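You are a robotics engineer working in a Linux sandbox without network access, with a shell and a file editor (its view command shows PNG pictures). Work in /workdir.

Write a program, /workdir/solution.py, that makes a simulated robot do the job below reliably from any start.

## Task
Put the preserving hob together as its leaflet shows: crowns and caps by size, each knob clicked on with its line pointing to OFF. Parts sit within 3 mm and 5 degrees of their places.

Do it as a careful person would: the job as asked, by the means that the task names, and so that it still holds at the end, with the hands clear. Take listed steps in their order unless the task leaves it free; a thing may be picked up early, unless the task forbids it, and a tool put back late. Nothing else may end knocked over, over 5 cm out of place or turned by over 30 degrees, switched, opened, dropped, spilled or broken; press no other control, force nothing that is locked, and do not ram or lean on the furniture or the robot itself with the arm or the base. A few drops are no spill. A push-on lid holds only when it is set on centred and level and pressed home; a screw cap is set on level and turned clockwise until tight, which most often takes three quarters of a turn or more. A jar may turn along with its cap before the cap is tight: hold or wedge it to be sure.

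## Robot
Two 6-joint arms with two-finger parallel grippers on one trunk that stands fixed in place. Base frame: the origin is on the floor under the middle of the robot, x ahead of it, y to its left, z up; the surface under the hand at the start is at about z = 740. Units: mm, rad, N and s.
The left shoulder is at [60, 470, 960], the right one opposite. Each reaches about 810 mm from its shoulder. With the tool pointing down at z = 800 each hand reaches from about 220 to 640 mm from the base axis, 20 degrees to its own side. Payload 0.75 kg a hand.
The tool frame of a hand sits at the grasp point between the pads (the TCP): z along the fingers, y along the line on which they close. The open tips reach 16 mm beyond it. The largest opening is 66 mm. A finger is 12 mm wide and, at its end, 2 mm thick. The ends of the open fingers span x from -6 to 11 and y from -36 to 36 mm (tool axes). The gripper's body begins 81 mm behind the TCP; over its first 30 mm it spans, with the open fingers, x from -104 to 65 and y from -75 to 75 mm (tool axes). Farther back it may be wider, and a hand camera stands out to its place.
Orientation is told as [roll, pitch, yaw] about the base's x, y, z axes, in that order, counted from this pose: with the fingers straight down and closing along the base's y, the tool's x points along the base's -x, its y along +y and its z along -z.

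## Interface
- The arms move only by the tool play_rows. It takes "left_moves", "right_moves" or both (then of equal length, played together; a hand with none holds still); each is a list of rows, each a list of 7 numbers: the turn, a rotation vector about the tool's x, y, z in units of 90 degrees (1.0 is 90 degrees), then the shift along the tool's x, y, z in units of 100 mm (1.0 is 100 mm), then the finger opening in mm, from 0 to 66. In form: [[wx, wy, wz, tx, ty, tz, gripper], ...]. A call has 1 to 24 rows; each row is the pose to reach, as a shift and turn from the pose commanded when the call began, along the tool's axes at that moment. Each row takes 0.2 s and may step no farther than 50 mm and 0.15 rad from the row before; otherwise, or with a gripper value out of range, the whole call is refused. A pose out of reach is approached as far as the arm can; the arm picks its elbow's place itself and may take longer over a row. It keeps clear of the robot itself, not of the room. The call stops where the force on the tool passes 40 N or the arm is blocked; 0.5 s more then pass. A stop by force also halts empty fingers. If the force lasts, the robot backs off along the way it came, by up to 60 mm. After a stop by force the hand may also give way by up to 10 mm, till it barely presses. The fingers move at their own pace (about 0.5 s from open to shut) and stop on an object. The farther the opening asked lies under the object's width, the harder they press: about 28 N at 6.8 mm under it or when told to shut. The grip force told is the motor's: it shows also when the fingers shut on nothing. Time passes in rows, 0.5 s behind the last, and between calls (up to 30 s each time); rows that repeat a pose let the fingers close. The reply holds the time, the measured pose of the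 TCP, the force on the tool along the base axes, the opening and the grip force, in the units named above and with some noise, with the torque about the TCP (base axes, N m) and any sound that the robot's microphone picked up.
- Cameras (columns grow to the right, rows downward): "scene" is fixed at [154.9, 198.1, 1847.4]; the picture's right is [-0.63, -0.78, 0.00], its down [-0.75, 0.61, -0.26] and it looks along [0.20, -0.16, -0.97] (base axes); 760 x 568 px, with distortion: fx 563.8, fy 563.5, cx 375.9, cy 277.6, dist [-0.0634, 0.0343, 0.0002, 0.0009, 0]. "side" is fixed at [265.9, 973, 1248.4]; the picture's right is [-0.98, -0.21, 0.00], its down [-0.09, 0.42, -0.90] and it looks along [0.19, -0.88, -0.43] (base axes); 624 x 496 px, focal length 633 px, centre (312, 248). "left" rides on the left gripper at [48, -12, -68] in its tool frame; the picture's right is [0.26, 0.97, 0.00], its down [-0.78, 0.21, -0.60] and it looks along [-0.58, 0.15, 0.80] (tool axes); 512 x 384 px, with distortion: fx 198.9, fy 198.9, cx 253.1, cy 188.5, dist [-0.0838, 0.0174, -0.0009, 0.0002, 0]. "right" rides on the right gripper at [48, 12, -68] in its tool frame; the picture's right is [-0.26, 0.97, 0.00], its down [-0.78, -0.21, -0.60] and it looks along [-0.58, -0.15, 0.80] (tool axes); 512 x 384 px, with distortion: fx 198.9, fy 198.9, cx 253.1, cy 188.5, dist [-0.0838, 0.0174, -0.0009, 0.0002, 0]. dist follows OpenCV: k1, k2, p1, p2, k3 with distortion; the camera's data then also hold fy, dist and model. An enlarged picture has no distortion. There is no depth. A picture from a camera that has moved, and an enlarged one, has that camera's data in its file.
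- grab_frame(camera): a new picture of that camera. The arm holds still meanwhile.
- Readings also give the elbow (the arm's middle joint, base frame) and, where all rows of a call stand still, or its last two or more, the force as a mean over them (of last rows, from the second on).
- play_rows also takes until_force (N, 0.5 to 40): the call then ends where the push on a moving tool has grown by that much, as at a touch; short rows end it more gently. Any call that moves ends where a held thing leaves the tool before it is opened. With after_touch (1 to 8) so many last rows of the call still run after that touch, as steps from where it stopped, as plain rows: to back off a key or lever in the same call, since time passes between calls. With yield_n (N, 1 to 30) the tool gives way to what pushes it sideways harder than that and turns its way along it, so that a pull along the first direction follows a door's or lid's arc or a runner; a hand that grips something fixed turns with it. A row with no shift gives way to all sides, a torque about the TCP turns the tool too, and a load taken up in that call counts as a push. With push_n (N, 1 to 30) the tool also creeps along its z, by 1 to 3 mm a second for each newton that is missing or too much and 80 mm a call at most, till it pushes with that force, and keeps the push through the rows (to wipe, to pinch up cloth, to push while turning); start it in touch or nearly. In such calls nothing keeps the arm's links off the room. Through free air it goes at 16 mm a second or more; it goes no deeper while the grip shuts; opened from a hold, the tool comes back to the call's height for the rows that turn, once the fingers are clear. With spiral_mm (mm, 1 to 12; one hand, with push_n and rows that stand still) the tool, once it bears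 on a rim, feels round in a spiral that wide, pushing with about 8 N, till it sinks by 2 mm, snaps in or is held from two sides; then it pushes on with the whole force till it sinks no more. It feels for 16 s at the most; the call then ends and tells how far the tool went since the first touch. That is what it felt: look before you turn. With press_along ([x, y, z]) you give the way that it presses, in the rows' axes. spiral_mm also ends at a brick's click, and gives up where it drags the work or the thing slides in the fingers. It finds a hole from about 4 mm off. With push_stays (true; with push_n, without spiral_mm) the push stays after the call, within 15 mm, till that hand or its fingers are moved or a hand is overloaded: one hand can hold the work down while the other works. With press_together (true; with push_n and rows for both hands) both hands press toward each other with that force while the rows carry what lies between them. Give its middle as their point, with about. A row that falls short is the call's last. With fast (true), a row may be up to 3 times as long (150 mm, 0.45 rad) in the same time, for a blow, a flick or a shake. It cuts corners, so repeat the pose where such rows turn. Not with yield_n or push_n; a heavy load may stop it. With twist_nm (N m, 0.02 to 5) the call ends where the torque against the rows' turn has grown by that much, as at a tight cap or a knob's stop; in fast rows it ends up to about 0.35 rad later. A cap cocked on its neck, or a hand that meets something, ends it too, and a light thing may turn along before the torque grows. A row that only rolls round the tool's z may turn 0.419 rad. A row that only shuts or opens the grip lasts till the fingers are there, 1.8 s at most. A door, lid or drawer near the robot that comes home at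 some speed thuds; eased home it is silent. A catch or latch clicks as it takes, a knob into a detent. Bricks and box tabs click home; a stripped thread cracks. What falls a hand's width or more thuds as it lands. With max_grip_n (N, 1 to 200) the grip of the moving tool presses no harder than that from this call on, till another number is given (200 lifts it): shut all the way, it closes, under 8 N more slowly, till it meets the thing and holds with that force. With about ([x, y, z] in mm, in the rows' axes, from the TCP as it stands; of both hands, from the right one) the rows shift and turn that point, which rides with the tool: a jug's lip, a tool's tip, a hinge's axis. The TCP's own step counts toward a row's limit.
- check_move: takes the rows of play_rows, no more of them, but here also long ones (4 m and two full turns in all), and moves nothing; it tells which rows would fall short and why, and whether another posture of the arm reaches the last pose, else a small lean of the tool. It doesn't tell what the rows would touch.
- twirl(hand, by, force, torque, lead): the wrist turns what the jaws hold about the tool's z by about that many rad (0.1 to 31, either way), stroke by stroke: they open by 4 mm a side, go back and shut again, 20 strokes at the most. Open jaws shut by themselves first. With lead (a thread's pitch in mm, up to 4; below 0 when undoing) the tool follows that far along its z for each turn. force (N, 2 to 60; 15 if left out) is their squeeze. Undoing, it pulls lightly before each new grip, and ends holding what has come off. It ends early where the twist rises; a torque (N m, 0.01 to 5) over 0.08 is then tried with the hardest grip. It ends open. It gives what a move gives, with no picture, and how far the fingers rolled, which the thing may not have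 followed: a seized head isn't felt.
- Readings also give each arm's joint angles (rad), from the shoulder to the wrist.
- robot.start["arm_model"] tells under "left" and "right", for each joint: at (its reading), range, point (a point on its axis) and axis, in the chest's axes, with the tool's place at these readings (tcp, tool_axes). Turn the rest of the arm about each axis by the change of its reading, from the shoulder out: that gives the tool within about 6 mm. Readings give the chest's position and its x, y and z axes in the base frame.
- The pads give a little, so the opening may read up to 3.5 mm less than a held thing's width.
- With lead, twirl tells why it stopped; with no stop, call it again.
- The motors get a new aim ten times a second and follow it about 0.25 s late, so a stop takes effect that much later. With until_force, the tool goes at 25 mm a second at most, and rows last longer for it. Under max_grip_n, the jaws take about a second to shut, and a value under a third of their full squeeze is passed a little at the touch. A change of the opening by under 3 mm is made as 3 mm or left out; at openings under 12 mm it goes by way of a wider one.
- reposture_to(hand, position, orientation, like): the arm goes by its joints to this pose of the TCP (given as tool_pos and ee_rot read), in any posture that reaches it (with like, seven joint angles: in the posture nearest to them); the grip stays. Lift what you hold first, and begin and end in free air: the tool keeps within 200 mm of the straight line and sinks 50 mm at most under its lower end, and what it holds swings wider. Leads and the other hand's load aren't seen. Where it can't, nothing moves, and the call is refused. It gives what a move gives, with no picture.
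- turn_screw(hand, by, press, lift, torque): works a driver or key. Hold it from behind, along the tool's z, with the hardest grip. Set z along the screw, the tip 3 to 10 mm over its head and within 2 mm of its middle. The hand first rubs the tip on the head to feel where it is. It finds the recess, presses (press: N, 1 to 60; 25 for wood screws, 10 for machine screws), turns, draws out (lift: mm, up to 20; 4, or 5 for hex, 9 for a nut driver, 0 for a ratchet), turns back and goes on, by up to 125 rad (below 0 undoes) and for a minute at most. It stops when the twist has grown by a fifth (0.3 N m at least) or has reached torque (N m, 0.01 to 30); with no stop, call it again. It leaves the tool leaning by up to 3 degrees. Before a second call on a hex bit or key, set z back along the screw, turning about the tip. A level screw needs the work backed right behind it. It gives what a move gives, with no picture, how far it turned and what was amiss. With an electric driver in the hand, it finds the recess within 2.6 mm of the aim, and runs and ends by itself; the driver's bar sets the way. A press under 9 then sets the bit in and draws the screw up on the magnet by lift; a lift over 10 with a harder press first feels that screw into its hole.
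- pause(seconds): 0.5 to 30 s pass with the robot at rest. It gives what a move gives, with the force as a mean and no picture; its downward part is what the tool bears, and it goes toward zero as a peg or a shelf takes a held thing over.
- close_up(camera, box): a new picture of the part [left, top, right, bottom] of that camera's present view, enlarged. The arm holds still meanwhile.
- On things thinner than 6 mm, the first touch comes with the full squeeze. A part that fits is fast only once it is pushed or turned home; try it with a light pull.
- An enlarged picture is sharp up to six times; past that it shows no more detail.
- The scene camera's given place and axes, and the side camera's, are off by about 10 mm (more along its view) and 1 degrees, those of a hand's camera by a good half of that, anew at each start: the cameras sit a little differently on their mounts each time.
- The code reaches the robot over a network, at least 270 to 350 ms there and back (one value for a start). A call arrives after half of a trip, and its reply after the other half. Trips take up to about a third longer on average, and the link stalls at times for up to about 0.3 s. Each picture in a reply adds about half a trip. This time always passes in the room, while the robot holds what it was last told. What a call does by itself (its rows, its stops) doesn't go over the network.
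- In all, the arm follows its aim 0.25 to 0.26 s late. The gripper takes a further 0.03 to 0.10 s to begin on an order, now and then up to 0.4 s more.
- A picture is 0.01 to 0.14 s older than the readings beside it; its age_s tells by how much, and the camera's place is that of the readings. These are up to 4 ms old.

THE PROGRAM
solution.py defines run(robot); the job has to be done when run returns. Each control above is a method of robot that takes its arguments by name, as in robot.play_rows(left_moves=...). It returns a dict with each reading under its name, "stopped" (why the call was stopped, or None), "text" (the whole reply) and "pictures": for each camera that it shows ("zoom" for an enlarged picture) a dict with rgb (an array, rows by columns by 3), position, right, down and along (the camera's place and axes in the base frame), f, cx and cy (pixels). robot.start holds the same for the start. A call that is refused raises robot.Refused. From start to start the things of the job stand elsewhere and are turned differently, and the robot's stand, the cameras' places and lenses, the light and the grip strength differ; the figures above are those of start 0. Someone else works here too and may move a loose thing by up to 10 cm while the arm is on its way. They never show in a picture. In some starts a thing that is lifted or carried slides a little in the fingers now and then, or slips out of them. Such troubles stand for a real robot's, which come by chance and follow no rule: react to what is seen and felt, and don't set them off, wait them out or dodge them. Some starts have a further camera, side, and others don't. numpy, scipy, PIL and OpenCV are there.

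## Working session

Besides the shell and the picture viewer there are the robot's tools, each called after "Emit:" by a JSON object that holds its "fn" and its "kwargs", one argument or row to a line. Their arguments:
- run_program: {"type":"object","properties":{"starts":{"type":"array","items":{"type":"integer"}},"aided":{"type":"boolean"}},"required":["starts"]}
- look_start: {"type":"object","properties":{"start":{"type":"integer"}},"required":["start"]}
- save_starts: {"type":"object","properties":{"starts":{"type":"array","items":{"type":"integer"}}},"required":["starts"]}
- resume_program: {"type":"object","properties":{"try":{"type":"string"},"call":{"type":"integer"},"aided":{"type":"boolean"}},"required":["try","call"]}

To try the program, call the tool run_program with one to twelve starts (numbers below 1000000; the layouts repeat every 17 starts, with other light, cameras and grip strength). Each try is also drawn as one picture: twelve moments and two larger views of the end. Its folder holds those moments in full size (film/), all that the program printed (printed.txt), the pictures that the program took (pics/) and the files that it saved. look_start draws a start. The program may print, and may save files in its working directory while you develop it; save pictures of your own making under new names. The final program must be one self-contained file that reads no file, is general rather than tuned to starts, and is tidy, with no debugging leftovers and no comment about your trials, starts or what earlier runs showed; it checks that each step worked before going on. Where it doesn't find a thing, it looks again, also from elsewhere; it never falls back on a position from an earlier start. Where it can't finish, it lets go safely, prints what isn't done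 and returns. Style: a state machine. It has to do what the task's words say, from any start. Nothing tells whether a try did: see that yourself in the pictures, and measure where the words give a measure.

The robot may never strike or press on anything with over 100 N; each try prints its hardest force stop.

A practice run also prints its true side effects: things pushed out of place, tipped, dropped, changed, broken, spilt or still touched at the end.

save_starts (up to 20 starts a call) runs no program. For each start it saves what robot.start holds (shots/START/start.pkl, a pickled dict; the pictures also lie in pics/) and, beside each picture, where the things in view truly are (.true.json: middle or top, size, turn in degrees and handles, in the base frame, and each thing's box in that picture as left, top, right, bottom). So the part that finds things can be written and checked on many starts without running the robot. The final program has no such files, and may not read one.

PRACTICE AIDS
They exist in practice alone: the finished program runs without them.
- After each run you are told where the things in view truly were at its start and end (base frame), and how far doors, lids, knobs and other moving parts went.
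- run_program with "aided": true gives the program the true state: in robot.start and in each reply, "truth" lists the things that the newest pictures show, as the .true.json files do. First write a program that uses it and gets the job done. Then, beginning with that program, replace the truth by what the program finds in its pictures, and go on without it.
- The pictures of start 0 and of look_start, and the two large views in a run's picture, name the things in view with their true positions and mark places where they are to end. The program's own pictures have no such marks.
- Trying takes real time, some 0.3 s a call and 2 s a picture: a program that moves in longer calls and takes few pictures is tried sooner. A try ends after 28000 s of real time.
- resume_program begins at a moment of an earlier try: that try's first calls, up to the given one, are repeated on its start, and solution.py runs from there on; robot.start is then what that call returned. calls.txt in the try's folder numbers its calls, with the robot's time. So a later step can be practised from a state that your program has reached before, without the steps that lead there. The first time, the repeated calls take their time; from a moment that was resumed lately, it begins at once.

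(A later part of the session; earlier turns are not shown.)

```bash
cd /workdir; python3 -c "
import pickle,json
s=pickle.load(open('shots/0/start.pkl','rb'))
for k,v in s.items():
    if k=='pictures':
        for c,p in v.items(): print(c,{a:(b if a!='rgb' else b.shape) for a,b in p.items()})
    else: print(k,repr(v))
for i in range(17):
    T={}
    import glob
    for f in glob.glob(f'shots/{i}/pics/*.true.json'):
        for t in json.load(open(f))['things']:
            T[(t['name'],tuple(t['centre']))]=t
    s=pickle.load(open(f'shots/{i}/start.pkl','rb'))
    print(i,len(T),list(s['pictures']),s['left_tool_pos'],s['right_tool_pos'],s['chest position'],s['pictures']['scene']['position'])
    for k in sorted(T): print('   ',k,T[k]['size'],T[k]['yaw'],T[k]['tilt'],T[k]['foot_top_z'])
"
```

```text
stopped None
text 'clock: 0.0\nleft_tool_pos: [395.9, 131.4, 966.3]\nleft_ee_rot: [0.017, 0.016, -0.002]\nleft_wrist_force: [0.0, 0.0, -0.5]\nleft_torque: [0.01, -0.01, 0.02]\nleft_grip_width: 65.9\nleft_grip_force: 0.1\nleft_joint angles: [0.791, 0.45, 0.0, 1.248, -0.002, 1.466, 0.787]\nleft_elbow: [189.8, 339.0, 1204.1]\nright_tool_pos: [370.0, -191.6, 1015.7]\nright_ee_rot: [-0.012, 0.018, 0.007]\nright_wrist_force: [-0.1, 0.7, -1.4]\nright_torque: [-0.01, -0.03, 0.03]\nright_grip_width: 65.9\nright_grip_force: 0.1\nright_joint angles: [0.73, 0.213, 0.0, 1.442, 0.003, 1.508, 0.723]\nright_elbow: [151.0, -389.1, 1241.1]\nchest position: [0.0, 0.0, 960.1]\nchest axes: [[1.0, 0.0004, 0.0], [-0.0004, 1.0, 0.0], [0.0, 0.0, 1.0]]'
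clock 0.0
left_tool_pos [395.9, 131.4, 966.3]
left_ee_rot [0.017, 0.016, -0.002]
left_wrist_force [0.0, 0.0, -0.5]
left_torque [0.01, -0.01, 0.02]
left_grip_width 65.9
left_grip_force 0.1
left_joint angles [0.791, 0.45, 0.0, 1.248, -0.002, 1.466, 0.787]
left_elbow [189.8, 339.0, 1204.1]
right_tool_pos [370.0, -191.6, 1015.7]
right_ee_rot [-0.012, 0.018, 0.007]
right_wrist_force [-0.1, 0.7, -1.4]
right_torque [-0.01, -0.03, 0.03]
right_grip_width 65.9
right_grip_force 0.1
right_joint angles [0.73, 0.213, 0.0, 1.442, 0.003, 1.508, 0.723]
right_elbow [151.0, -389.1, 1241.1]
chest position [0.0, 0.0, 960.1]
chest axes [[1.0, 0.0004, 0.0], [-0.0004, 1.0, 0.0], [0.0, 0.0, 1.0]]
scene {'position': array([ 154.9,  198.1, 1847.4]), 'right': array([-0.6293, -0.7772,  0.    ]), 'down': array([-0.7513,  0.6084, -0.2557]), 'along': array([ 0.1987, -0.1609, -0.9668]), 'f': 563.8, 'cx': 375.9, 'cy': 277.6, 'fy': 563.5, 'dist': array([-0.0634,  0.0343,  0.0002,  0.0009,  0.    ]), 'model': 'radial', 'age_s': 0.037, 'rgb': (568, 760, 3)}
right {'position': array([ 322.8, -178.1, 1084.1]), 'right': array([ 0.2498,  0.9682, -0.014 ]), 'down': array([ 0.787 , -0.1946,  0.5854]), 'along': array([ 0.5642, -0.1573, -0.8106]), 'f': 198.9, 'cx': 253.1, 'cy': 188.5, 'fy': 198.9, 'dist': array([-0.0838,  0.0174, -0.0009,  0.0002,  0.    ]), 'model': 'radial', 'age_s': 0.04, 'rgb': (384, 512, 3)}
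left {'position': array([ 349.7,  117.9, 1034.1]), 'right': array([-0.2531,  0.9672,  0.022 ]), 'down': array([0.7851, 0.1921, 0.5888]), 'along': array([ 0.5653,  0.1662, -0.808 ]), 'f': 198.9, 'cx': 253.1, 'cy': 188.5, 'fy': 198.9, 'dist': array([-0.0838,  0.0174, -0.0009,  0.0002,  0.    ]), 'model': 'radial', 'age_s': 0.012, 'rgb': (384, 512, 3)}
side {'position': array([ 265.9,  973. , 1248.4]), 'right': array([-0.978 , -0.2086,  0.    ]), 'down': array([-0.0903,  0.4233, -0.9015]), 'along': array([ 0.188 , -0.8817, -0.4328]), 'f': 633.3, 'cx': 312.0, 'cy': 248.0, 'age_s': 0.037, 'rgb': (496, 624, 3)}
arm_model {'left': {'at': [0.79029, 0.45082, 0.00017, 1.24791, -0.00105, 1.46608, 0.78679], 'range': [[-3.05433, 3.05433], [-1.81514, 1.22173], [0.0, 0.0], [0.03491, 3.10669], [-3.05433, 3.05433], [-1.8326, 2.19911], [-3.05433, 3.05433]], 'point': [[60.0, 470.0, -48.0], [60.0, 470.0, 0.0], [60.0, 470.0, 0.0], [189.7, 339.0, 244.1], [329.3, 198.1, 218.5], [399.1, 127.6, 205.8], [397.4, 129.4, 101.0]], 'axis': [[0.0, 0.0, -1.0], [0.7105, 0.7037, 0.0], [0.0, 0.0, 0.0], [0.7105, 0.7037, 0.0], [-0.6979, 0.7047, 0.1277], [0.7106, 0.7036, 0.0011], [0.0157, -0.0174, 0.9997]], 'slides': [False, False, False, False, False, False, False], 'tcp': [396.0, 131.1, 6.1], 'tool_axes': [[-0.9999, 0.0026, 0.015], [0.0029, 0.9998, 0.0174], [-0.0149, 0.0174, -0.9997]]}, 'right': {'at': [0.72937, 0.21276, 0.0, 1.44217, 0.00314, 1.50762, 0.72222], 'range': [[-3.05433, 3.05433], [-1.81514, 1.22173], [0.0, 0.0], [0.03491, 3.10669], [-3.05433, 3.05433], [-1.8326, 2.19911], [-3.05433, 3.05433]], 'point': [[60.0, -470.0, -48.1], [60.0, -470.0, 0.0], [60.0, -470.0, 0.0], [150.6, -389.0, 280.7], [299.2, -256.2, 263.9], [373.5, -189.8, 255.5], [371.6, -191.0, 150.8]], 'axis': [[0.0, 0.0, 1.0], [-0.6665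, 0.7455, 0.0], [0.0, 0.0, 0.0], [-0.6665, 0.7455, 0.0], [0.7429, 0.6641, -0.0839], [-0.6663, 0.7457, 0.0031], [-0.0176, -0.0115, -0.9998]], 'slides': [False, False, False, False, False, False, False], 'tcp': [370.0, -192.1, 55.8], 'tool_axes': [[-0.9998, -0.0061, 0.0169], [-0.0063, 0.9999, -0.0114], [-0.0168, -0.0115, -0.9998]]}}
0 16 ['scene', 'right', 'left', 'side'] [395.9, 131.4, 966.3] [370.0, -191.6, 1015.7] [0.0, 0.0, 960.1] [ 154.9  198.1 1847.4]
    ('hob knob', (277.0, -225.0, 753.0)) [36.0, 36.0, 27.0] 122.0 0 [740.0, 767.0]
    ('hob knob', (301.0, 47.0, 753.0)) [36.0, 36.0, 27.0] 97.0 0 [740.0, 767.0]
    ('hob knob', (342.0, -110.0, 753.0)) [36.0, 36.0, 27.0] -32.0 0 [740.0, 767.0]
    ('large burner cap', (375.0, -239.0, 748.0)) [60.0, 60.0, 16.0] -92.0 0 [740.0, 755.0]
    ('large burner crown', (607.0, -226.0, 752.0)) [58.0, 58.0, 25.0] -26.0 0 [740.0, 765.0]
    ('medium burner cap', (425.0, -341.0, 748.0)) [52.0, 52.0, 16.0] -59.0 0 [740.0, 755.0]
    ('medium burner crown', (490.0, -204.0, 752.0)) [50.0, 50.0, 25.0] -66.0 0 [740.0, 765.0]
    ('mixer tube', (345.0, -28.0, 761.0)) [21.0, 21.0, 43.0] -121.0 0 [740.0, 783.0]
    ('mixer tube', (347.0, 160.0, 761.0)) [21.0, 21.0, 43.0] -84.0 0 [740.0, 783.0]
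    ('mixer tube', (354.0, 94.0, 761.0)) [21.0, 21.0, 43.0] -93.0 0 [740.0, 783.0]
    ('pan support', (379.0, 415.0, 766.0)) [110.0, 110.0, 52.0] -4.0 0 [740.0, 792.0]
    ('pan support', (539.0, 342.0, 766.0)) [110.0, 110.0, 52.0] -94.0 0 [740.0, 792.0]
    ('pan support', (634.0, 488.0, 766.0)) [110.0, 110.0, 52.0] 180.0 0 [740.0, 792.0]
    ('preserving hob', (503.0, 50.0, 773.0)) [410.0, 200.0, 67.0] -90.0 0 [740.0, 807.0]
    ('small burner cap', (334.0, -342.0, 748.0)) [44.0, 44.0, 16.0] 78.0 0 [740.0, 755.0]
    ('small burner crown', (556.0, -306.0, 752.0)) [42.0, 42.0, 25.0] -87.0 0 [740.0, 765.0]
1 16 ['scene', 'right', 'left', 'side'] [393.7, 137.9, 966.3] [327.9, -130.1, 1029.3] [-0.0, 0.1, 960.0] [  25.1 -152.2 2147. ]
    ('hob knob', (275.0, -72.0, 753.0)) [36.0, 36.0, 27.0] 35.0 0 [740.0, 767.0]
    ('hob knob', (347.0, 1.0, 753.0)) [36.0, 36.0, 27.0] -157.0 0 [740.0, 767.0]
    ('hob knob', (359.0, -64.0, 753.0)) [36.0, 36.0, 27.0] -8.0 0 [740.0, 767.0]
    ('large burner cap', (329.0, -253.0, 748.0)) [60.0, 60.0, 16.0] 130.0 0 [740.0, 755.0]
    ('large burner crown', (694.0, -256.0, 752.0)) [58.0, 58.0, 25.0] -86.0 0 [740.0, 765.0]
    ('medium burner cap', (419.0, -370.0, 748.0)) [52.0, 52.0, 16.0] -172.0 0 [740.0, 755.0]
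    ('medium burner crown', (475.0, -275.0, 752.0)) [50.0, 50.0, 25.0] -102.0 0 [740.0, 765.0]
    ('mixer tube', (317.0, 341.0, 761.0)) [21.0, 21.0, 43.0] 180.0 0 [740.0, 783.0]
    ('mixer tube', (372.0, 155.0, 761.0)) [21.0, 21.0, 43.0] -121.0 0 [740.0, 783.0]
    ('mixer tube', (635.0, 326.0, 761.0)) [21.0, 21.0, 43.0] -124.0 0 [740.0, 783.0]
    ('pan support', (361.0, 438.0, 766.0)) [110.0, 110.0, 52.0] -19.0 0 [740.0, 792.0]
    ('pan support', (421.0, 287.0, 766.0)) [110.0, 110.0, 52.0] -86.0 0 [740.0, 792.0]
    ('pan support', (642.0, 443.0, 766.0)) [110.0, 110.0, 52.0] -36.0 0 [740.0, 792.0]
    ('preserving hob', (503.0, 0.0, 773.0)) [410.0, 200.0, 67.0] -90.0 0 [740.0, 807.0]
    ('small burner cap', (344.0, -340.0, 748.0)) [44.0, 44.0, 16.0] 109.0 0 [740.0, 755.0]
    ('small burner crown', (608.0, -322.0, 752.0)) [42.0, 42.0, 25.0] 12.0 0 [740.0, 765.0]
2 16 ['scene', 'right', 'left', 'side'] [332.4, 120.5, 992.6] [344.5, -236.3, 1017.6] [-0.1, 0.0, 960.1] [  32.8   31.  1819.1]
    ('hob knob', (350.0, -111.0, 753.0)) [36.0, 36.0, 27.0] 89.0 0 [740.0, 767.0]
    ('hob knob', (355.0, -29.0, 753.0)) [36.0, 36.0, 27.0] -95.0 0 [740.0, 767.0]
    ('hob knob', (414.0, -92.0, 753.0)) [36.0, 36.0, 27.0] 100.0 0 [740.0, 767.0]
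    ('large burner cap', (384.0, -221.0, 748.0)) [60.0, 60.0, 16.0] 110.0 0 [740.0, 755.0]
    ('large burner crown', (612.0, -254.0, 752.0)) [58.0, 58.0, 25.0] -85.0 0 [740.0, 765.0]
    ('medium burner cap', (499.0, -377.0, 748.0)) [52.0, 52.0, 16.0] -90.0 0 [740.0, 755.0]
    ('medium burner crown', (475.0, -260.0, 752.0)) [50.0, 50.0, 25.0] 64.0 0 [740.0, 765.0]
    ('mixer tube', (337.0, 384.0, 761.0)) [21.0, 21.0, 43.0] 120.0 0 [740.0, 783.0]
    ('mixer tube', (390.0, 124.0, 761.0)) [21.0, 21.0, 43.0] -143.0 0 [740.0, 783.0]
    ('mixer tube', (396.0, 51.0, 761.0)) [21.0, 21.0, 43.0] -138.0 0 [740.0, 783.0]
    ('pan support', (355.0, 232.0, 766.0)) [110.0, 110.0, 52.0] -94.0 0 [740.0, 792.0]
    ('pan support', (466.0, 455.0, 766.0)) [110.0, 110.0, 52.0] -87.0 0 [740.0, 792.0]
    ('pan support', (579.0, 290.0, 766.0)) [110.0, 110.0, 52.0] -77.0 0 [740.0, 792.0]
    ('preserving hob', (553.0, 0.0, 773.0)) [410.0, 200.0, 67.0] -90.0 0 [740.0, 807.0]
    ('small burner cap', (357.0, -327.0, 748.0)) [44.0, 44.0, 16.0] -113.0 0 [740.0, 755.0]
    ('small burner crown', (689.0, -322.0, 752.0)) [42.0, 42.0, 25.0] -60.0 0 [740.0, 765.0]
3 16 ['scene', 'right', 'left', 'side'] [391.4, 256.5, 1037.7] [336.8, -104.8, 1021.7] [-0.0, 0.0, 959.9] [ 266.1 -120.8 1876.2]
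    ('hob knob', (364.0, 47.0, 753.0)) [36.0, 36.0, 27.0] -70.0 0 [740.0, 767.0]
    ('hob knob', (386.0, -37.0, 753.0)) [36.0, 36.0, 27.0] 33.0 0 [740.0, 767.0]
    ('hob knob', (410.0, -125.0, 753.0)) [36.0, 36.0, 27.0] 25.0 0 [740.0, 767.0]
    ('large burner cap', (375.0, -223.0, 748.0)) [60.0, 60.0, 16.0] -97.0 0 [740.0, 755.0]
    ('large burner crown', (701.0, -250.0, 752.0)) [58.0, 58.0, 25.0] -170.0 0 [740.0, 765.0]
    ('medium burner cap', (599.0, -259.0, 748.0)) [52.0, 52.0, 16.0] -169.0 0 [740.0, 755.0]
    ('medium burner crown', (505.0, -235.0, 752.0)) [50.0, 50.0, 25.0] 134.0 0 [740.0, 765.0]
    ('mixer tube', (333.0, 519.0, 761.0)) [21.0, 21.0, 43.0] 13.0 0 [740.0, 783.0]
    ('mixer tube', (459.0, 297.0, 761.0)) [21.0, 21.0, 43.0] 148.0 0 [740.0, 783.0]
    ('mixer tube', (559.0, 292.0, 761.0)) [21.0, 21.0, 43.0] 166.0 0 [740.0, 783.0]
    ('pan support', (360.0, 198.0, 766.0)) [110.0, 110.0, 52.0] 90.0 0 [740.0, 792.0]
    ('pan support', (473.0, 409.0, 766.0)) [110.0, 110.0, 52.0] 81.0 0 [740.0, 792.0]
    ('pan support', (656.0, 494.0, 766.0)) [110.0, 110.0, 52.0] 141.0 0 [740.0, 792.0]
    ('preserving hob', (553.0, 50.0, 773.0)) [410.0, 200.0, 67.0] -90.0 0 [740.0, 807.0]
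    ('small burner cap', (397.0, -343.0, 748.0)) [44.0, 44.0, 16.0] -35.0 0 [740.0, 755.0]
    ('small burner crown', (643.0, -329.0, 752.0)) [42.0, 42.0, 25.0] 7.0 0 [740.0, 765.0]
4 16 ['scene', 'right', 'left', 'side'] [329.1, 129.9, 1036.5] [365.2, -201.3, 1003.6] [0.1, -0.1, 959.9] [ 620.5  105.5 1843.2]
    ('hob knob', (308.0, -182.0, 753.0)) [36.0, 36.0, 27.0] -165.0 0 [740.0, 767.0]
    ('hob knob', (317.0, -88.0, 753.0)) [36.0, 36.0, 27.0] 176.0 0 [740.0, 767.0]
    ('hob knob', (361.0, 3.0, 753.0)) [36.0, 36.0, 27.0] -87.0 0 [740.0, 767.0]
    ('large burner cap', (378.0, -267.0, 748.0)) [60.0, 60.0, 16.0] -83.0 0 [740.0, 755.0]
    ('large burner crown', (643.0, -266.0, 752.0)) [58.0, 58.0, 25.0] -171.0 0 [740.0, 765.0]
    ('medium burner cap', (448.0, -372.0, 748.0)) [52.0, 52.0, 16.0] -2.0 0 [740.0, 755.0]
    ('medium burner crown', (482.0, -251.0, 752.0)) [50.0, 50.0, 25.0] -104.0 0 [740.0, 765.0]
    ('mixer tube', (283.0, -240.0, 761.0)) [21.0, 21.0, 43.0] -108.0 0 [740.0, 783.0]
    ('mixer tube', (292.0, 237.0, 761.0)) [21.0, 21.0, 43.0] -68.0 0 [740.0, 783.0]
    ('mixer tube', (370.0, 278.0, 761.0)) [21.0, 21.0, 43.0] -166.0 0 [740.0, 783.0]
    ('pan support', (361.0, 464.0, 766.0)) [110.0, 110.0, 52.0] -13.0 0 [740.0, 792.0]
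    ('pan support', (516.0, 320.0, 766.0)) [110.0, 110.0, 52.0] 7.0 0 [740.0, 792.0]
    ('pan support', (674.0, 322.0, 766.0)) [110.0, 110.0, 52.0] 73.0 0 [740.0, 792.0]
    ('preserving hob', (503.0, 0.0, 773.0)) [410.0, 200.0, 67.0] -90.0 0 [740.0, 807.0]
    ('small burner cap', (372.0, -384.0, 748.0)) [44.0, 44.0, 16.0] 58.0 0 [740.0, 756.0]
    ('small burner crown', (547.0, -344.0, 752.0)) [42.0, 42.0, 25.0] -144.0 0 [740.0, 765.0]
5 16 ['scene', 'right', 'left', 'side'] [346.7, 235.0, 1088.5] [274.6, -90.0, 1060.5] [-0.1, 0.1, 960.0] [-105.2   73.6 2151.9]
    ('hob knob', (334.0, 57.0, 753.0)) [36.0, 36.0, 27.0] -143.0 0 [740.0, 767.0]
    ('hob knob', (342.0, 162.0, 753.0)) [36.0, 36.0, 27.0] 38.0 0 [740.0, 767.0]
    ('hob knob', (352.0, -29.0, 753.0)) [36.0, 36.0, 27.0] 70.0 0 [740.0, 767.0]
    ('large burner cap', (319.0, -223.0, 748.0)) [60.0, 60.0, 16.0] -89.0 0 [740.0, 755.0]
    ('large burner crown', (654.0, -277.0, 752.0)) [58.0, 58.0, 25.0] 139.0 0 [740.0, 765.0]
    ('medium burner cap', (404.0, -316.0, 748.0)) [52.0, 52.0, 16.0] 146.0 0 [740.0, 755.0]
    ('medium burner crown', (485.0, -261.0, 752.0)) [50.0, 50.0, 25.0] -83.0 0 [740.0, 765.0]
    ('mixer tube', (281.0, 206.0, 761.0)) [21.0, 21.0, 43.0] -4.0 0 [740.0, 783.0]
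    ('mixer tube', (333.0, 292.0, 761.0)) [21.0, 21.0, 43.0] -178.0 0 [740.0, 783.0]
    ('mixer tube', (333.0, 336.0, 761.0)) [21.0, 21.0, 43.0] 47.0 0 [740.0, 783.0]
    ('pan support', (382.0, 522.0, 766.0)) [110.0, 110.0, 52.0] 177.0 0 [740.0, 792.0]
    ('pan support', (461.0, 355.0, 766.0)) [110.0, 110.0, 52.0] -71.0 0 [740.0, 792.0]
    ('pan support', (675.0, 378.0, 766.0)) [110.0, 110.0, 52.0] 132.0 0 [740.0, 792.0]
    ('preserving hob', (503.0, 50.0, 773.0)) [410.0, 200.0, 67.0] -90.0 0 [740.0, 807.0]
    ('small burner cap', (320.0, -316.0, 748.0)) [44.0, 44.0, 16.0] -127.0 0 [740.0, 755.0]
    ('small burner crown', (516.0, -338.0, 752.0)) [42.0, 42.0, 25.0] -64.0 0 [740.0, 765.0]
6 16 ['scene', 'right', 'left', 'side'] [348.5, 53.9, 965.7] [415.7, -305.1, 1030.6] [-0.1, -0.1, 959.9] [ 381.6   94.3 1912.2]
    ('hob knob', (325.0, -18.0, 753.0)) [36.0, 36.0, 27.0] 111.0 0 [740.0, 767.0]
    ('hob knob', (327.0, -212.0, 753.0)) [36.0, 36.0, 27.0] 109.0 0 [740.0, 767.0]
    ('hob knob', (352.0, -153.0, 753.0)) [36.0, 36.0, 27.0] -2.0 0 [740.0, 767.0]
    ('large burner cap', (333.0, -305.0, 748.0)) [60.0, 60.0, 16.0] -24.0 0 [740.0, 755.0]
    ('large burner crown', (575.0, -324.0, 752.0)) [58.0, 58.0, 25.0] -80.0 0 [740.0, 765.0]
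    ('medium burner cap', (389.0, -421.0, 748.0)) [52.0, 52.0, 16.0] -91.0 0 [740.0, 755.0]
    ('medium burner crown', (419.0, -346.0, 752.0)) [50.0, 50.0, 25.0] -78.0 0 [740.0, 765.0]
    ('mixer tube', (297.0, 220.0, 761.0)) [21.0, 21.0, 43.0] 163.0 0 [740.0, 783.0]
    ('mixer tube', (363.0, 146.0, 761.0)) [21.0, 21.0, 43.0] -53.0 0 [740.0, 783.0]
    ('mixer tube', (511.0, 256.0, 761.0)) [21.0, 21.0, 43.0] -54.0 0 [740.0, 783.0]
    ('pan support', (328.0, 344.0, 766.0)) [110.0, 110.0, 52.0] -6.0 0 [740.0, 792.0]
    ('pan support', (493.0, 407.0, 766.0)) [110.0, 110.0, 52.0] -104.0 0 [740.0, 792.0]
    ('pan support', (696.0, 300.0, 766.0)) [110.0, 110.0, 52.0] -4.0 0 [740.0, 792.0]
    ('preserving hob', (503.0, -50.0, 773.0)) [410.0, 200.0, 67.0] -90.0 0 [740.0, 807.0]
    ('small burner cap', (319.0, -421.0, 748.0)) [44.0, 44.0, 16.0] 165.0 0 [740.0, 755.0]
    ('small burner crown', (646.0, -417.0, 752.0)) [42.0, 42.0, 25.0] 18.0 0 [740.0, 765.0]
7 16 ['scene', 'right', 'left', 'side'] [333.4, 117.2, 1001.8] [264.1, -117.4, 1076.8] [0.1, -0.2, 959.8] [ 127.7 -206.6 2171.2]
< truncated lines 147-150 >
..., -251.0, 748.0)) [60.0, 60.0, 16.0] 178.0 0 [740.0, 755.0]
    ('large burner crown', (608.0, -275.0, 752.0)) [58.0, 58.0, 25.0] -90.0 0 [740.0, 765.0]
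    ('medium burner cap', (519.0, -389.0, 748.0)) [52.0, 52.0, 16.0] -92.0 0 [740.0, 755.0]
    ('medium burner crown', (526.0, -281.0, 752.0)) [50.0, 50.0, 25.0] -24.0 0 [740.0, 765.0]
    ('mixer tube', (336.0, 21.0, 761.0)) [21.0, 21.0, 43.0] -2.0 0 [740.0, 783.0]
    ('mixer tube', (336.0, 258.0, 761.0)) [21.0, 21.0, 43.0] -111.0 0 [740.0, 783.0]
    ('mixer tube', (681.0, 168.0, 761.0)) [21.0, 21.0, 43.0] 96.0 0 [740.0, 783.0]
    ('pan support', (446.0, 451.0, 766.0)) [110.0, 110.0, 52.0] 4.0 0 [740.0, 792.0]
    ('pan support', (461.0, 319.0, 766.0)) [110.0, 110.0, 52.0] -87.0 0 [740.0, 792.0]
    ('pan support', (749.0, 356.0, 766.0)) [110.0, 110.0, 52.0] 124.0 0 [740.0, 792.0]
    ('preserving hob', (553.0, 0.0, 773.0)) [410.0, 200.0, 67.0] -90.0 0 [740.0, 807.0]
    ('small burner cap', (359.0, -311.0, 748.0)) [44.0, 44.0, 16.0] -77.0 0 [740.0, 755.0]
    ('small burner crown', (758.0, -305.0, 752.0)) [42.0, 42.0, 25.0] 142.0 0 [740.0, 765.0]
8 16 ['scene', 'right', 'left', 'side'] [340.6, 242.8, 1091.7] [343.1, -78.3, 1001.8] [-0.0, -0.1, 959.9] [ 172.   -27.8 1835. ]
    ('hob knob', (279.0, 42.0, 753.0)) [36.0, 36.0, 27.0] -131.0 0 [740.0, 767.0]
    ('hob knob', (299.0, 107.0, 753.0)) [36.0, 36.0, 27.0] 72.0 0 [740.0, 767.0]
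    ('hob knob', (358.0, 32.0, 753.0)) [36.0, 36.0, 27.0] -141.0 0 [740.0, 767.0]
    ('large burner cap', (351.0, -120.0, 748.0)) [60.0, 60.0, 16.0] 0.0 0 [740.0, 755.0]
    ('large burner crown', (612.0, -171.0, 752.0)) [58.0, 58.0, 25.0] -82.0 0 [740.0, 765.0]
    ('medium burner cap', (422.0, -279.0, 748.0)) [52.0, 52.0, 16.0] -94.0 0 [740.0, 755.0]
    ('medium burner crown', (489.0, -190.0, 752.0)) [50.0, 50.0, 25.0] 64.0 0 [740.0, 765.0]
    ('mixer tube', (296.0, 383.0, 761.0)) [21.0, 21.0, 43.0] -104.0 0 [740.0, 783.0]
    ('mixer tube', (348.0, 284.0, 761.0)) [21.0, 21.0, 43.0] -10.0 0 [740.0, 783.0]
    ('mixer tube', (356.0, 218.0, 761.0)) [21.0, 21.0, 43.0] 163.0 0 [740.0, 783.0]
    ('pan support', (396.0, 402.0, 766.0)) [110.0, 110.0, 52.0] 90.0 0 [740.0, 792.0]
    ('pan support', (572.0, 385.0, 766.0)) [110.0, 110.0, 52.0] -89.0 0 [740.0, 792.0]
    ('pan support', (611.0, 532.0, 766.0)) [110.0, 110.0, 52.0] -90.0 0 [740.0, 792.0]
    ('preserving hob', (503.0, 100.0, 773.0)) [410.0, 200.0, 67.0] -90.0 0 [740.0, 807.0]
    ('small burner cap', (331.0, -286.0, 748.0)) [44.0, 44.0, 16.0] -30.0 0 [740.0, 756.0]
    ('small burner crown', (597.0, -270.0, 752.0)) [42.0, 42.0, 25.0] -74.0 0 [740.0, 765.0]
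9 16 ['scene', 'right', 'left', 'side'] [365.0, 202.8, 1021.7] [336.0, -106.0, 1044.5] [-0.1, 0.0, 959.9] [ 135.1 -389.3 2210.1]
    ('hob knob', (300.0, 52.0, 753.0)) [36.0, 36.0, 27.0] -53.0 0 [740.0, 767.0]
    ('hob knob', (320.0, -150.0, 753.0)) [36.0, 36.0, 27.0] -126.0 0 [740.0, 767.0]
    ('hob knob', (320.0, -51.0, 753.0)) [36.0, 36.0, 27.0] 75.0 0 [740.0, 767.0]
    ('large burner cap', (375.0, -271.0, 748.0)) [60.0, 60.0, 16.0] 47.0 0 [740.0, 755.0]
    ('large burner crown', (552.0, -300.0, 752.0)) [58.0, 58.0, 25.0] -6.0 0 [740.0, 765.0]
    ('medium burner cap', (463.0, -346.0, 748.0)) [52.0, 52.0, 16.0] -173.0 0 [740.0, 755.0]
    ('medium burner crown', (472.0, -260.0, 752.0)) [50.0, 50.0, 25.0] 94.0 0 [740.0, 765.0]
    ('mixer tube', (324.0, 187.0, 761.0)) [21.0, 21.0, 43.0] 106.0 0 [740.0, 783.0]
    ('mixer tube', (517.0, 258.0, 761.0)) [21.0, 21.0, 43.0] -72.0 0 [740.0, 783.0]
    ('mixer tube', (591.0, 271.0, 761.0)) [21.0, 21.0, 43.0] 99.0 0 [740.0, 783.0]
    ('pan support', (328.0, 320.0, 766.0)) [110.0, 110.0, 52.0] -79.0 0 [740.0, 792.0]
    ('pan support', (513.0, 414.0, 766.0)) [110.0, 110.0, 52.0] -64.0 0 [740.0, 792.0]
    ('pan support', (700.0, 348.0, 766.0)) [110.0, 110.0, 52.0] -91.0 0 [740.0, 792.0]
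    ('preserving hob', (503.0, 0.0, 773.0)) [410.0, 200.0, 67.0] -90.0 0 [740.0, 807.0]
    ('small burner cap', (297.0, -376.0, 748.0)) [44.0, 44.0, 16.0] -102.0 0 [740.0, 755.0]
    ('small burner crown', (533.0, -387.0, 752.0)) [42.0, 42.0, 25.0] -91.0 0 [740.0, 765.0]
10 16 ['scene', 'right', 'left', 'side'] [362.4, 208.8, 1049.0] [339.0, -94.0, 966.0] [-0.0, -0.1, 960.0] [ 152.6  315.8 1848.7]
    ('hob knob', (377.0, -82.0, 753.0)) [36.0, 36.0, 27.0] -59.0 0 [740.0, 767.0]
    ('hob knob', (382.0, 140.0, 753.0)) [36.0, 36.0, 27.0] 119.0 0 [740.0, 767.0]
    ('hob knob', (393.0, 43.0, 753.0)) [36.0, 36.0, 27.0] 25.0 0 [740.0, 767.0]
    ('large burner cap', (340.0, -182.0, 748.0)) [60.0, 60.0, 16.0] 33.0 0 [740.0, 755.0]
    ('large burner crown', (578.0, -173.0, 752.0)) [58.0, 58.0, 25.0] -179.0 0 [740.0, 765.0]
    ('medium burner cap', (461.0, -256.0, 748.0)) [52.0, 52.0, 16.0] -4.0 0 [740.0, 755.0]
    ('medium burner crown', (439.0, -157.0, 752.0)) [50.0, 50.0, 25.0] -78.0 0 [740.0, 765.0]
    ('mixer tube', (335.0, 213.0, 761.0)) [21.0, 21.0, 43.0] 63.0 0 [740.0, 783.0]
    ('mixer tube', (353.0, -19.0, 761.0)) [21.0, 21.0, 43.0] 178.0 0 [740.0, 783.0]
    ('mixer tube', (416.0, -14.0, 761.0)) [21.0, 21.0, 43.0] -128.0 0 [740.0, 783.0]
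    ('pan support', (399.0, 555.0, 766.0)) [110.0, 110.0, 52.0] -14.0 0 [740.0, 792.0]
    ('pan support', (489.0, 389.0, 766.0)) [110.0, 110.0, 52.0] -79.0 0 [740.0, 792.0]
    ('pan support', (646.0, 475.0, 766.0)) [110.0, 110.0, 52.0] -5.0 0 [740.0, 792.0]
    ('preserving hob', (553.0, 100.0, 773.0)) [410.0, 200.0, 67.0] -90.0 0 [740.0, 807.0]
    ('small burner cap', (385.0, -294.0, 748.0)) [44.0, 44.0, 16.0] -19.0 0 [740.0, 756.0]
    ('small burner crown', (618.0, -261.0, 752.0)) [42.0, 42.0, 25.0] -103.0 0 [740.0, 765.0]
11 16 ['scene', 'right', 'left', 'side'] [403.0, 254.1, 1032.9] [341.9, -82.9, 966.2] [0.2, -0.1, 960.1] [ 265.7  -84.  1885.1]
    ('hob knob', (400.0, 87.0, 753.0)) [36.0, 36.0, 27.0] -156.0 0 [740.0, 767.0]
    ('hob knob', (407.0, 16.0, 753.0)) [36.0, 36.0, 27.0] -150.0 0 [740.0, 767.0]
    ('hob knob', (412.0, -125.0, 753.0)) [36.0, 36.0, 27.0] 173.0 0 [740.0, 767.0]
    ('large burner cap', (381.0, -205.0, 748.0)) [60.0, 60.0, 16.0] 95.0 0 [740.0, 755.0]
    ('large burner crown', (683.0, -186.0, 752.0)) [58.0, 58.0, 25.0] 80.0 0 [740.0, 765.0]
    ('medium burner cap', (508.0, -268.0, 748.0)) [52.0, 52.0, 16.0] -4.0 0 [740.0, 755.0]
    ('medium burner crown', (566.0, -183.0, 752.0)) [50.0, 50.0, 25.0] -90.0 0 [740.0, 765.0]
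    ('mixer tube', (344.0, 175.0, 761.0)) [21.0, 21.0, 43.0] -23.0 0 [740.0, 783.0]
    ('mixer tube', (390.0, 292.0, 761.0)) [21.0, 21.0, 43.0] 131.0 0 [740.0, 783.0]
    ('mixer tube', (408.0, 208.0, 761.0)) [21.0, 21.0, 43.0] -155.0 0 [740.0, 783.0]
    ('pan support', (399.0, 390.0, 766.0)) [110.0, 110.0, 52.0] -92.0 0 [740.0, 792.0]
    ('pan support', (507.0, 531.0, 766.0)) [110.0, 110.0, 52.0] 175.0 0 [740.0, 792.0]
    ('pan support', (755.0, 514.0, 766.0)) [110.0, 110.0, 52.0] -125.0 0 [740.0, 792.0]
    ('preserving hob', (553.0, 100.0, 773.0)) [410.0, 200.0, 67.0] -90.0 0 [740.0, 807.0]
    ('small burner cap', (367.0, -287.0, 748.0)) [44.0, 44.0, 16.0] 171.0 0 [740.0, 755.0]
    ('small burner crown', (631.0, -263.0, 752.0)) [42.0, 42.0, 25.0] -73.0 0 [740.0, 765.0]
12 16 ['scene', 'right', 'left', 'side'] [324.2, 141.8, 989.3] [325.0, -138.3, 1036.3] [0.0, 0.1, 960.0] [ 694.9  109.1 1892.6]
    ('hob knob', (361.0, -50.0, 753.0)) [36.0, 36.0, 27.0] 171.0 0 [740.0, 767.0]
    ('hob knob', (379.0, 24.0, 753.0)) [36.0, 36.0, 27.0] 56.0 0 [740.0, 767.0]
    ('hob knob', (408.0, -145.0, 753.0)) [36.0, 36.0, 27.0] -73.0 0 [740.0, 767.0]
    ('large burner cap', (387.0, -257.0, 748.0)) [60.0, 60.0, 16.0] -174.0 0 [740.0, 755.0]
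    ('large burner crown', (619.0, -258.0, 752.0)) [58.0, 58.0, 25.0] 167.0 0 [740.0, 765.0]
    ('medium burner cap', (527.0, -348.0, 748.0)) [52.0, 52.0, 16.0] -91.0 0 [740.0, 755.0]
    ('medium burner crown', (503.0, -264.0, 752.0)) [50.0, 50.0, 25.0] -19.0 0 [740.0, 765.0]
    ('mixer tube', (330.0, 356.0, 761.0)) [21.0, 21.0, 43.0] 61.0 0 [740.0, 783.0]
    ('mixer tube', (380.0, 90.0, 761.0)) [21.0, 21.0, 43.0] -102.0 0 [740.0, 783.0]
    ('mixer tube', (383.0, 221.0, 761.0)) [21.0, 21.0, 43.0] -134.0 0 [740.0, 783.0]
    ('pan support', (498.0, 443.0, 766.0)) [110.0, 110.0, 52.0] -122.0 0 [740.0, 792.0]
    ('pan support', (530.0, 281.0, 766.0)) [110.0, 110.0, 52.0] -89.0 0 [740.0, 792.0]
    ('pan support', (665.0, 304.0, 766.0)) [110.0, 110.0, 52.0] -80.0 0 [740.0, 792.0]
    ('preserving hob', (553.0, 0.0, 773.0)) [410.0, 200.0, 67.0] -90.0 0 [740.0, 807.0]
    ('small burner cap', (375.0, -333.0, 748.0)) [44.0, 44.0, 16.0] -70.0 0 [740.0, 755.0]
    ('small burner crown', (740.0, -314.0, 752.0)) [42.0, 42.0, 25.0] -148.0 0 [740.0, 765.0]
13 16 ['scene', 'right', 'left', 'side'] [358.9, 213.3, 1031.2] [333.4, -114.6, 1010.0] [-0.2, -0.0, 960.0] [8.155e+02 3.000e-01 1.814e+03]
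    ('hob knob', (322.0, 46.0, 753.0)) [36.0, 36.0, 27.0] 49.0 0 [740.0, 767.0]
    ('hob knob', (336.0, 122.0, 753.0)) [36.0, 36.0, 27.0] -99.0 0 [740.0, 767.0]
    ('hob knob', (348.0, -84.0, 753.0)) [36.0, 36.0, 27.0] 141.0 0 [740.0, 767.0]
    ('large burner cap', (341.0, -199.0, 748.0)) [60.0, 60.0, 16.0] -140.0 0 [740.0, 755.0]
    ('large burner crown', (641.0, -251.0, 752.0)) [58.0, 58.0, 25.0] -117.0 0 [740.0, 765.0]
    ('medium burner cap', (472.0, -309.0, 748.0)) [52.0, 52.0, 16.0] -59.0 0 [740.0, 755.0]
    ('medium burner crown', (485.0, -209.0, 752.0)) [50.0, 50.0, 25.0] 35.0 0 [740.0, 765.0]
    ('mixer tube', (307.0, 214.0, 761.0)) [21.0, 21.0, 43.0] -178.0 0 [740.0, 783.0]
    ('mixer tube', (498.0, 368.0, 761.0)) [21.0, 21.0, 43.0] 47.0 0 [740.0, 783.0]
    ('mixer tube', (646.0, 102.0, 761.0)) [21.0, 21.0, 43.0] 166.0 0 [740.0, 783.0]
    ('pan support', (338.0, 394.0, 766.0)) [110.0, 110.0, 52.0] -109.0 0 [740.0, 792.0]
    ('pan support', (505.0, 497.0, 766.0)) [110.0, 110.0, 52.0] -85.0 0 [740.0, 792.0]
    ('pan support', (701.0, 363.0, 766.0)) [110.0, 110.0, 52.0] 29.0 0 [740.0, 792.0]
    ('preserving hob', (503.0, 50.0, 773.0)) [410.0, 200.0, 67.0] -90.0 0 [740.0, 807.0]
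    ('small burner cap', (348.0, -297.0, 748.0)) [44.0, 44.0, 16.0] 50.0 0 [740.0, 755.0]
    ('small burner crown', (603.0, -342.0, 752.0)) [42.0, 42.0, 25.0] 31.0 0 [740.0, 765.0]
14 16 ['scene', 'right', 'left', 'side'] [401.0, 113.3, 966.4] [310.2, -169.1, 1076.4] [0.1, 0.1, 960.1] [ -65.2 -214.9 2136.7]
    ('hob knob', (378.0, -79.0, 753.0)) [36.0, 36.0, 27.0] 80.0 0 [740.0, 767.0]
    ('hob knob', (397.0, -154.0, 753.0)) [36.0, 36.0, 27.0] -101.0 0 [740.0, 767.0]
    ('hob knob', (410.0, 194.0, 753.0)) [36.0, 36.0, 27.0] 54.0 0 [740.0, 767.0]
    ('large burner cap', (387.0, -239.0, 748.0)) [60.0, 60.0, 16.0] -105.0 0 [740.0, 755.0]
    ('large burner crown', (602.0, -284.0, 752.0)) [58.0, 58.0, 25.0] -96.0 0 [740.0, 765.0]
    ('medium burner cap', (481.0, -388.0, 748.0)) [52.0, 52.0, 16.0] -75.0 0 [740.0, 755.0]
    ('medium burner crown', (476.0, -270.0, 752.0)) [50.0, 50.0, 25.0] -67.0 0 [740.0, 765.0]
    ('mixer tube', (325.0, -94.0, 761.0)) [21.0, 21.0, 43.0] -13.0 0 [740.0, 783.0]
    ('mixer tube', (358.0, 1.0, 761.0)) [21.0, 21.0, 43.0] -2.0 0 [740.0, 783.0]
    ('mixer tube', (400.0, -30.0, 761.0)) [21.0, 21.0, 43.0] -78.0 0 [740.0, 783.0]
    ('pan support', (425.0, 330.0, 766.0)) [110.0, 110.0, 52.0] -135.0 0 [740.0, 792.0]
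    ('pan support', (603.0, 301.0, 766.0)) [110.0, 110.0, 52.0] -107.0 0 [740.0, 792.0]
    ('pan support', (623.0, 456.0, 766.0)) [110.0, 110.0, 52.0] -162.0 0 [740.0, 792.0]
    ('preserving hob', (553.0, 0.0, 773.0)) [410.0, 200.0, 67.0] -90.0 0 [740.0, 807.0]
    ('small burner cap', (387.0, -355.0, 748.0)) [44.0, 44.0, 16.0] -146.0 0 [740.0, 755.0]
    ('small burner crown', (595.0, -377.0, 752.0)) [42.0, 42.0, 25.0] -157.0 0 [740.0, 765.0]
15 16 ['scene', 'right', 'left', 'side'] [271.9, 99.7, 1069.7] [308.1, -173.7, 1070.0] [-0.0, -0.1, 960.1] [ 572.   157.6 1878.4]
    ('hob knob', (323.0, -7.0, 753.0)) [36.0, 36.0, 27.0] -90.0 0 [740.0, 767.0]
    ('hob knob', (413.0, -57.0, 753.0)) [36.0, 36.0, 27.0] -115.0 0 [740.0, 767.0]
    ('hob knob', (416.0, -146.0, 753.0)) [36.0, 36.0, 27.0] 106.0 0 [740.0, 767.0]
    ('large burner cap', (338.0, -338.0, 748.0)) [60.0, 60.0, 16.0] -104.0 0 [740.0, 755.0]
    ('large burner crown', (549.0, -278.0, 752.0)) [58.0, 58.0, 25.0] -69.0 0 [740.0, 765.0]
    ('medium burner cap', (506.0, -389.0, 748.0)) [52.0, 52.0, 16.0] -75.0 0 [740.0, 755.0]
    ('medium burner crown', (448.0, -282.0, 752.0)) [50.0, 50.0, 25.0] -54.0 0 [740.0, 765.0]
    ('mixer tube', (387.0, -208.0, 761.0)) [21.0, 21.0, 43.0] -9.0 0 [740.0, 783.0]
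    ('mixer tube', (390.0, 1.0, 761.0)) [21.0, 21.0, 43.0] -92.0 0 [740.0, 783.0]
    ('mixer tube', (412.0, 57.0, 761.0)) [21.0, 21.0, 43.0] 103.0 0 [740.0, 783.0]
    ('pan support', (443.0, 295.0, 766.0)) [110.0, 110.0, 52.0] 164.0 0 [740.0, 792.0]
    ('pan support', (598.0, 305.0, 766.0)) [110.0, 110.0, 52.0] -172.0 0 [740.0, 792.0]
    ('pan support', (655.0, 446.0, 766.0)) [110.0, 110.0, 52.0] -91.0 0 [740.0, 792.0]
    ('preserving hob', (553.0, 0.0, 773.0)) [410.0, 200.0, 67.0] -90.0 0 [740.0, 807.0]
    ('small burner cap', (431.0, -357.0, 748.0)) [44.0, 44.0, 16.0] -85.0 0 [740.0, 755.0]
    ('small burner crown', (712.0, -345.0, 752.0)) [42.0, 42.0, 25.0] -74.0 0 [740.0, 765.0]
16 16 ['scene', 'right', 'left', 'side'] [283.7, 54.4, 1048.0] [341.7, -241.2, 1083.2] [-0.0, -0.1, 960.0] [  41.4  209.7 1824.4]
    ('hob knob', (305.0, -163.0, 753.0)) [36.0, 36.0, 27.0] 151.0 0 [740.0, 767.0]
    ('hob knob', (333.0, -63.0, 753.0)) [36.0, 36.0, 27.0] -153.0 0 [740.0, 767.0]
    ('hob knob', (379.0, -304.0, 753.0)) [36.0, 36.0, 27.0] 65.0 0 [740.0, 767.0]
    ('large burner cap', (287.0, -292.0, 748.0)) [60.0, 60.0, 16.0] 168.0 0 [740.0, 755.0]
    ('large burner crown', (574.0, -323.0, 752.0)) [58.0, 58.0, 25.0] -74.0 0 [740.0, 765.0]
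    ('medium burner cap', (410.0, -435.0, 748.0)) [52.0, 52.0, 16.0] -42.0 0 [740.0, 756.0]
    ('medium burner crown', (491.0, -306.0, 752.0)) [50.0, 50.0, 25.0] -85.0 0 [740.0, 765.0]
    ('mixer tube', (280.0, 108.0, 761.0)) [21.0, 21.0, 43.0] -46.0 0 [740.0, 783.0]
    ('mixer tube', (329.0, 112.0, 761.0)) [21.0, 21.0, 43.0] -70.0 0 [740.0, 783.0]
    ('mixer tube', (370.0, -160.0, 761.0)) [21.0, 21.0, 43.0] 89.0 0 [740.0, 783.0]
    ('pan support', (362.0, 278.0, 766.0)) [110.0, 110.0, 52.0] -46.0 0 [740.0, 792.0]
    ('pan support', (519.0, 254.0, 766.0)) [110.0, 110.0, 52.0] -88.0 0 [740.0, 792.0]
    ('pan support', (560.0, 396.0, 766.0)) [110.0, 110.0, 52.0] 105.0 0 [740.0, 792.0]
    ('preserving hob', (503.0, -50.0, 773.0)) [410.0, 200.0, 67.0] -90.0 0 [740.0, 807.0]
    ('small burner cap', (298.0, -377.0, 748.0)) [44.0, 44.0, 16.0] 154.0 0 [740.0, 755.0]
    ('small burner crown', (569.0, -440.0, 752.0)) [42.0, 42.0, 25.0] 110.0 0 [740.0, 765.0]
```

```bash
cd /workdir; mkdir -p v; python3 -c "
import cv2,numpy as np
ims=[cv2.imread(f'shots/{i}/pics/000_scene.png') for i in range(17)]
print([i.shape for i in ims])
for k in range(0,17,6):
    sub=[cv2.resize(i,(760,568)) for i in ims[k:k+6]]
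    while len(sub)<6: sub.append(np.zeros_like(sub[0]))
    cv2.imwrite(f'v/scenes{k}.png',np.vstack([np.hstack(sub[0:2]),np.hstack(sub[2:4]),np.hstack(sub[4:6])]))
"
```

```text
[(568, 760, 3), (568, 760, 3), (568, 760, 3), (568, 760, 3), (568, 760, 3), (568, 760, 3), (568, 760, 3), (568, 760, 3), (568, 760, 3), (568, 760, 3), (568, 760, 3), (568, 760, 3), (568, 760, 3), (568, 760, 3), (568, 760, 3), (568, 760, 3), (568, 760, 3)]
```

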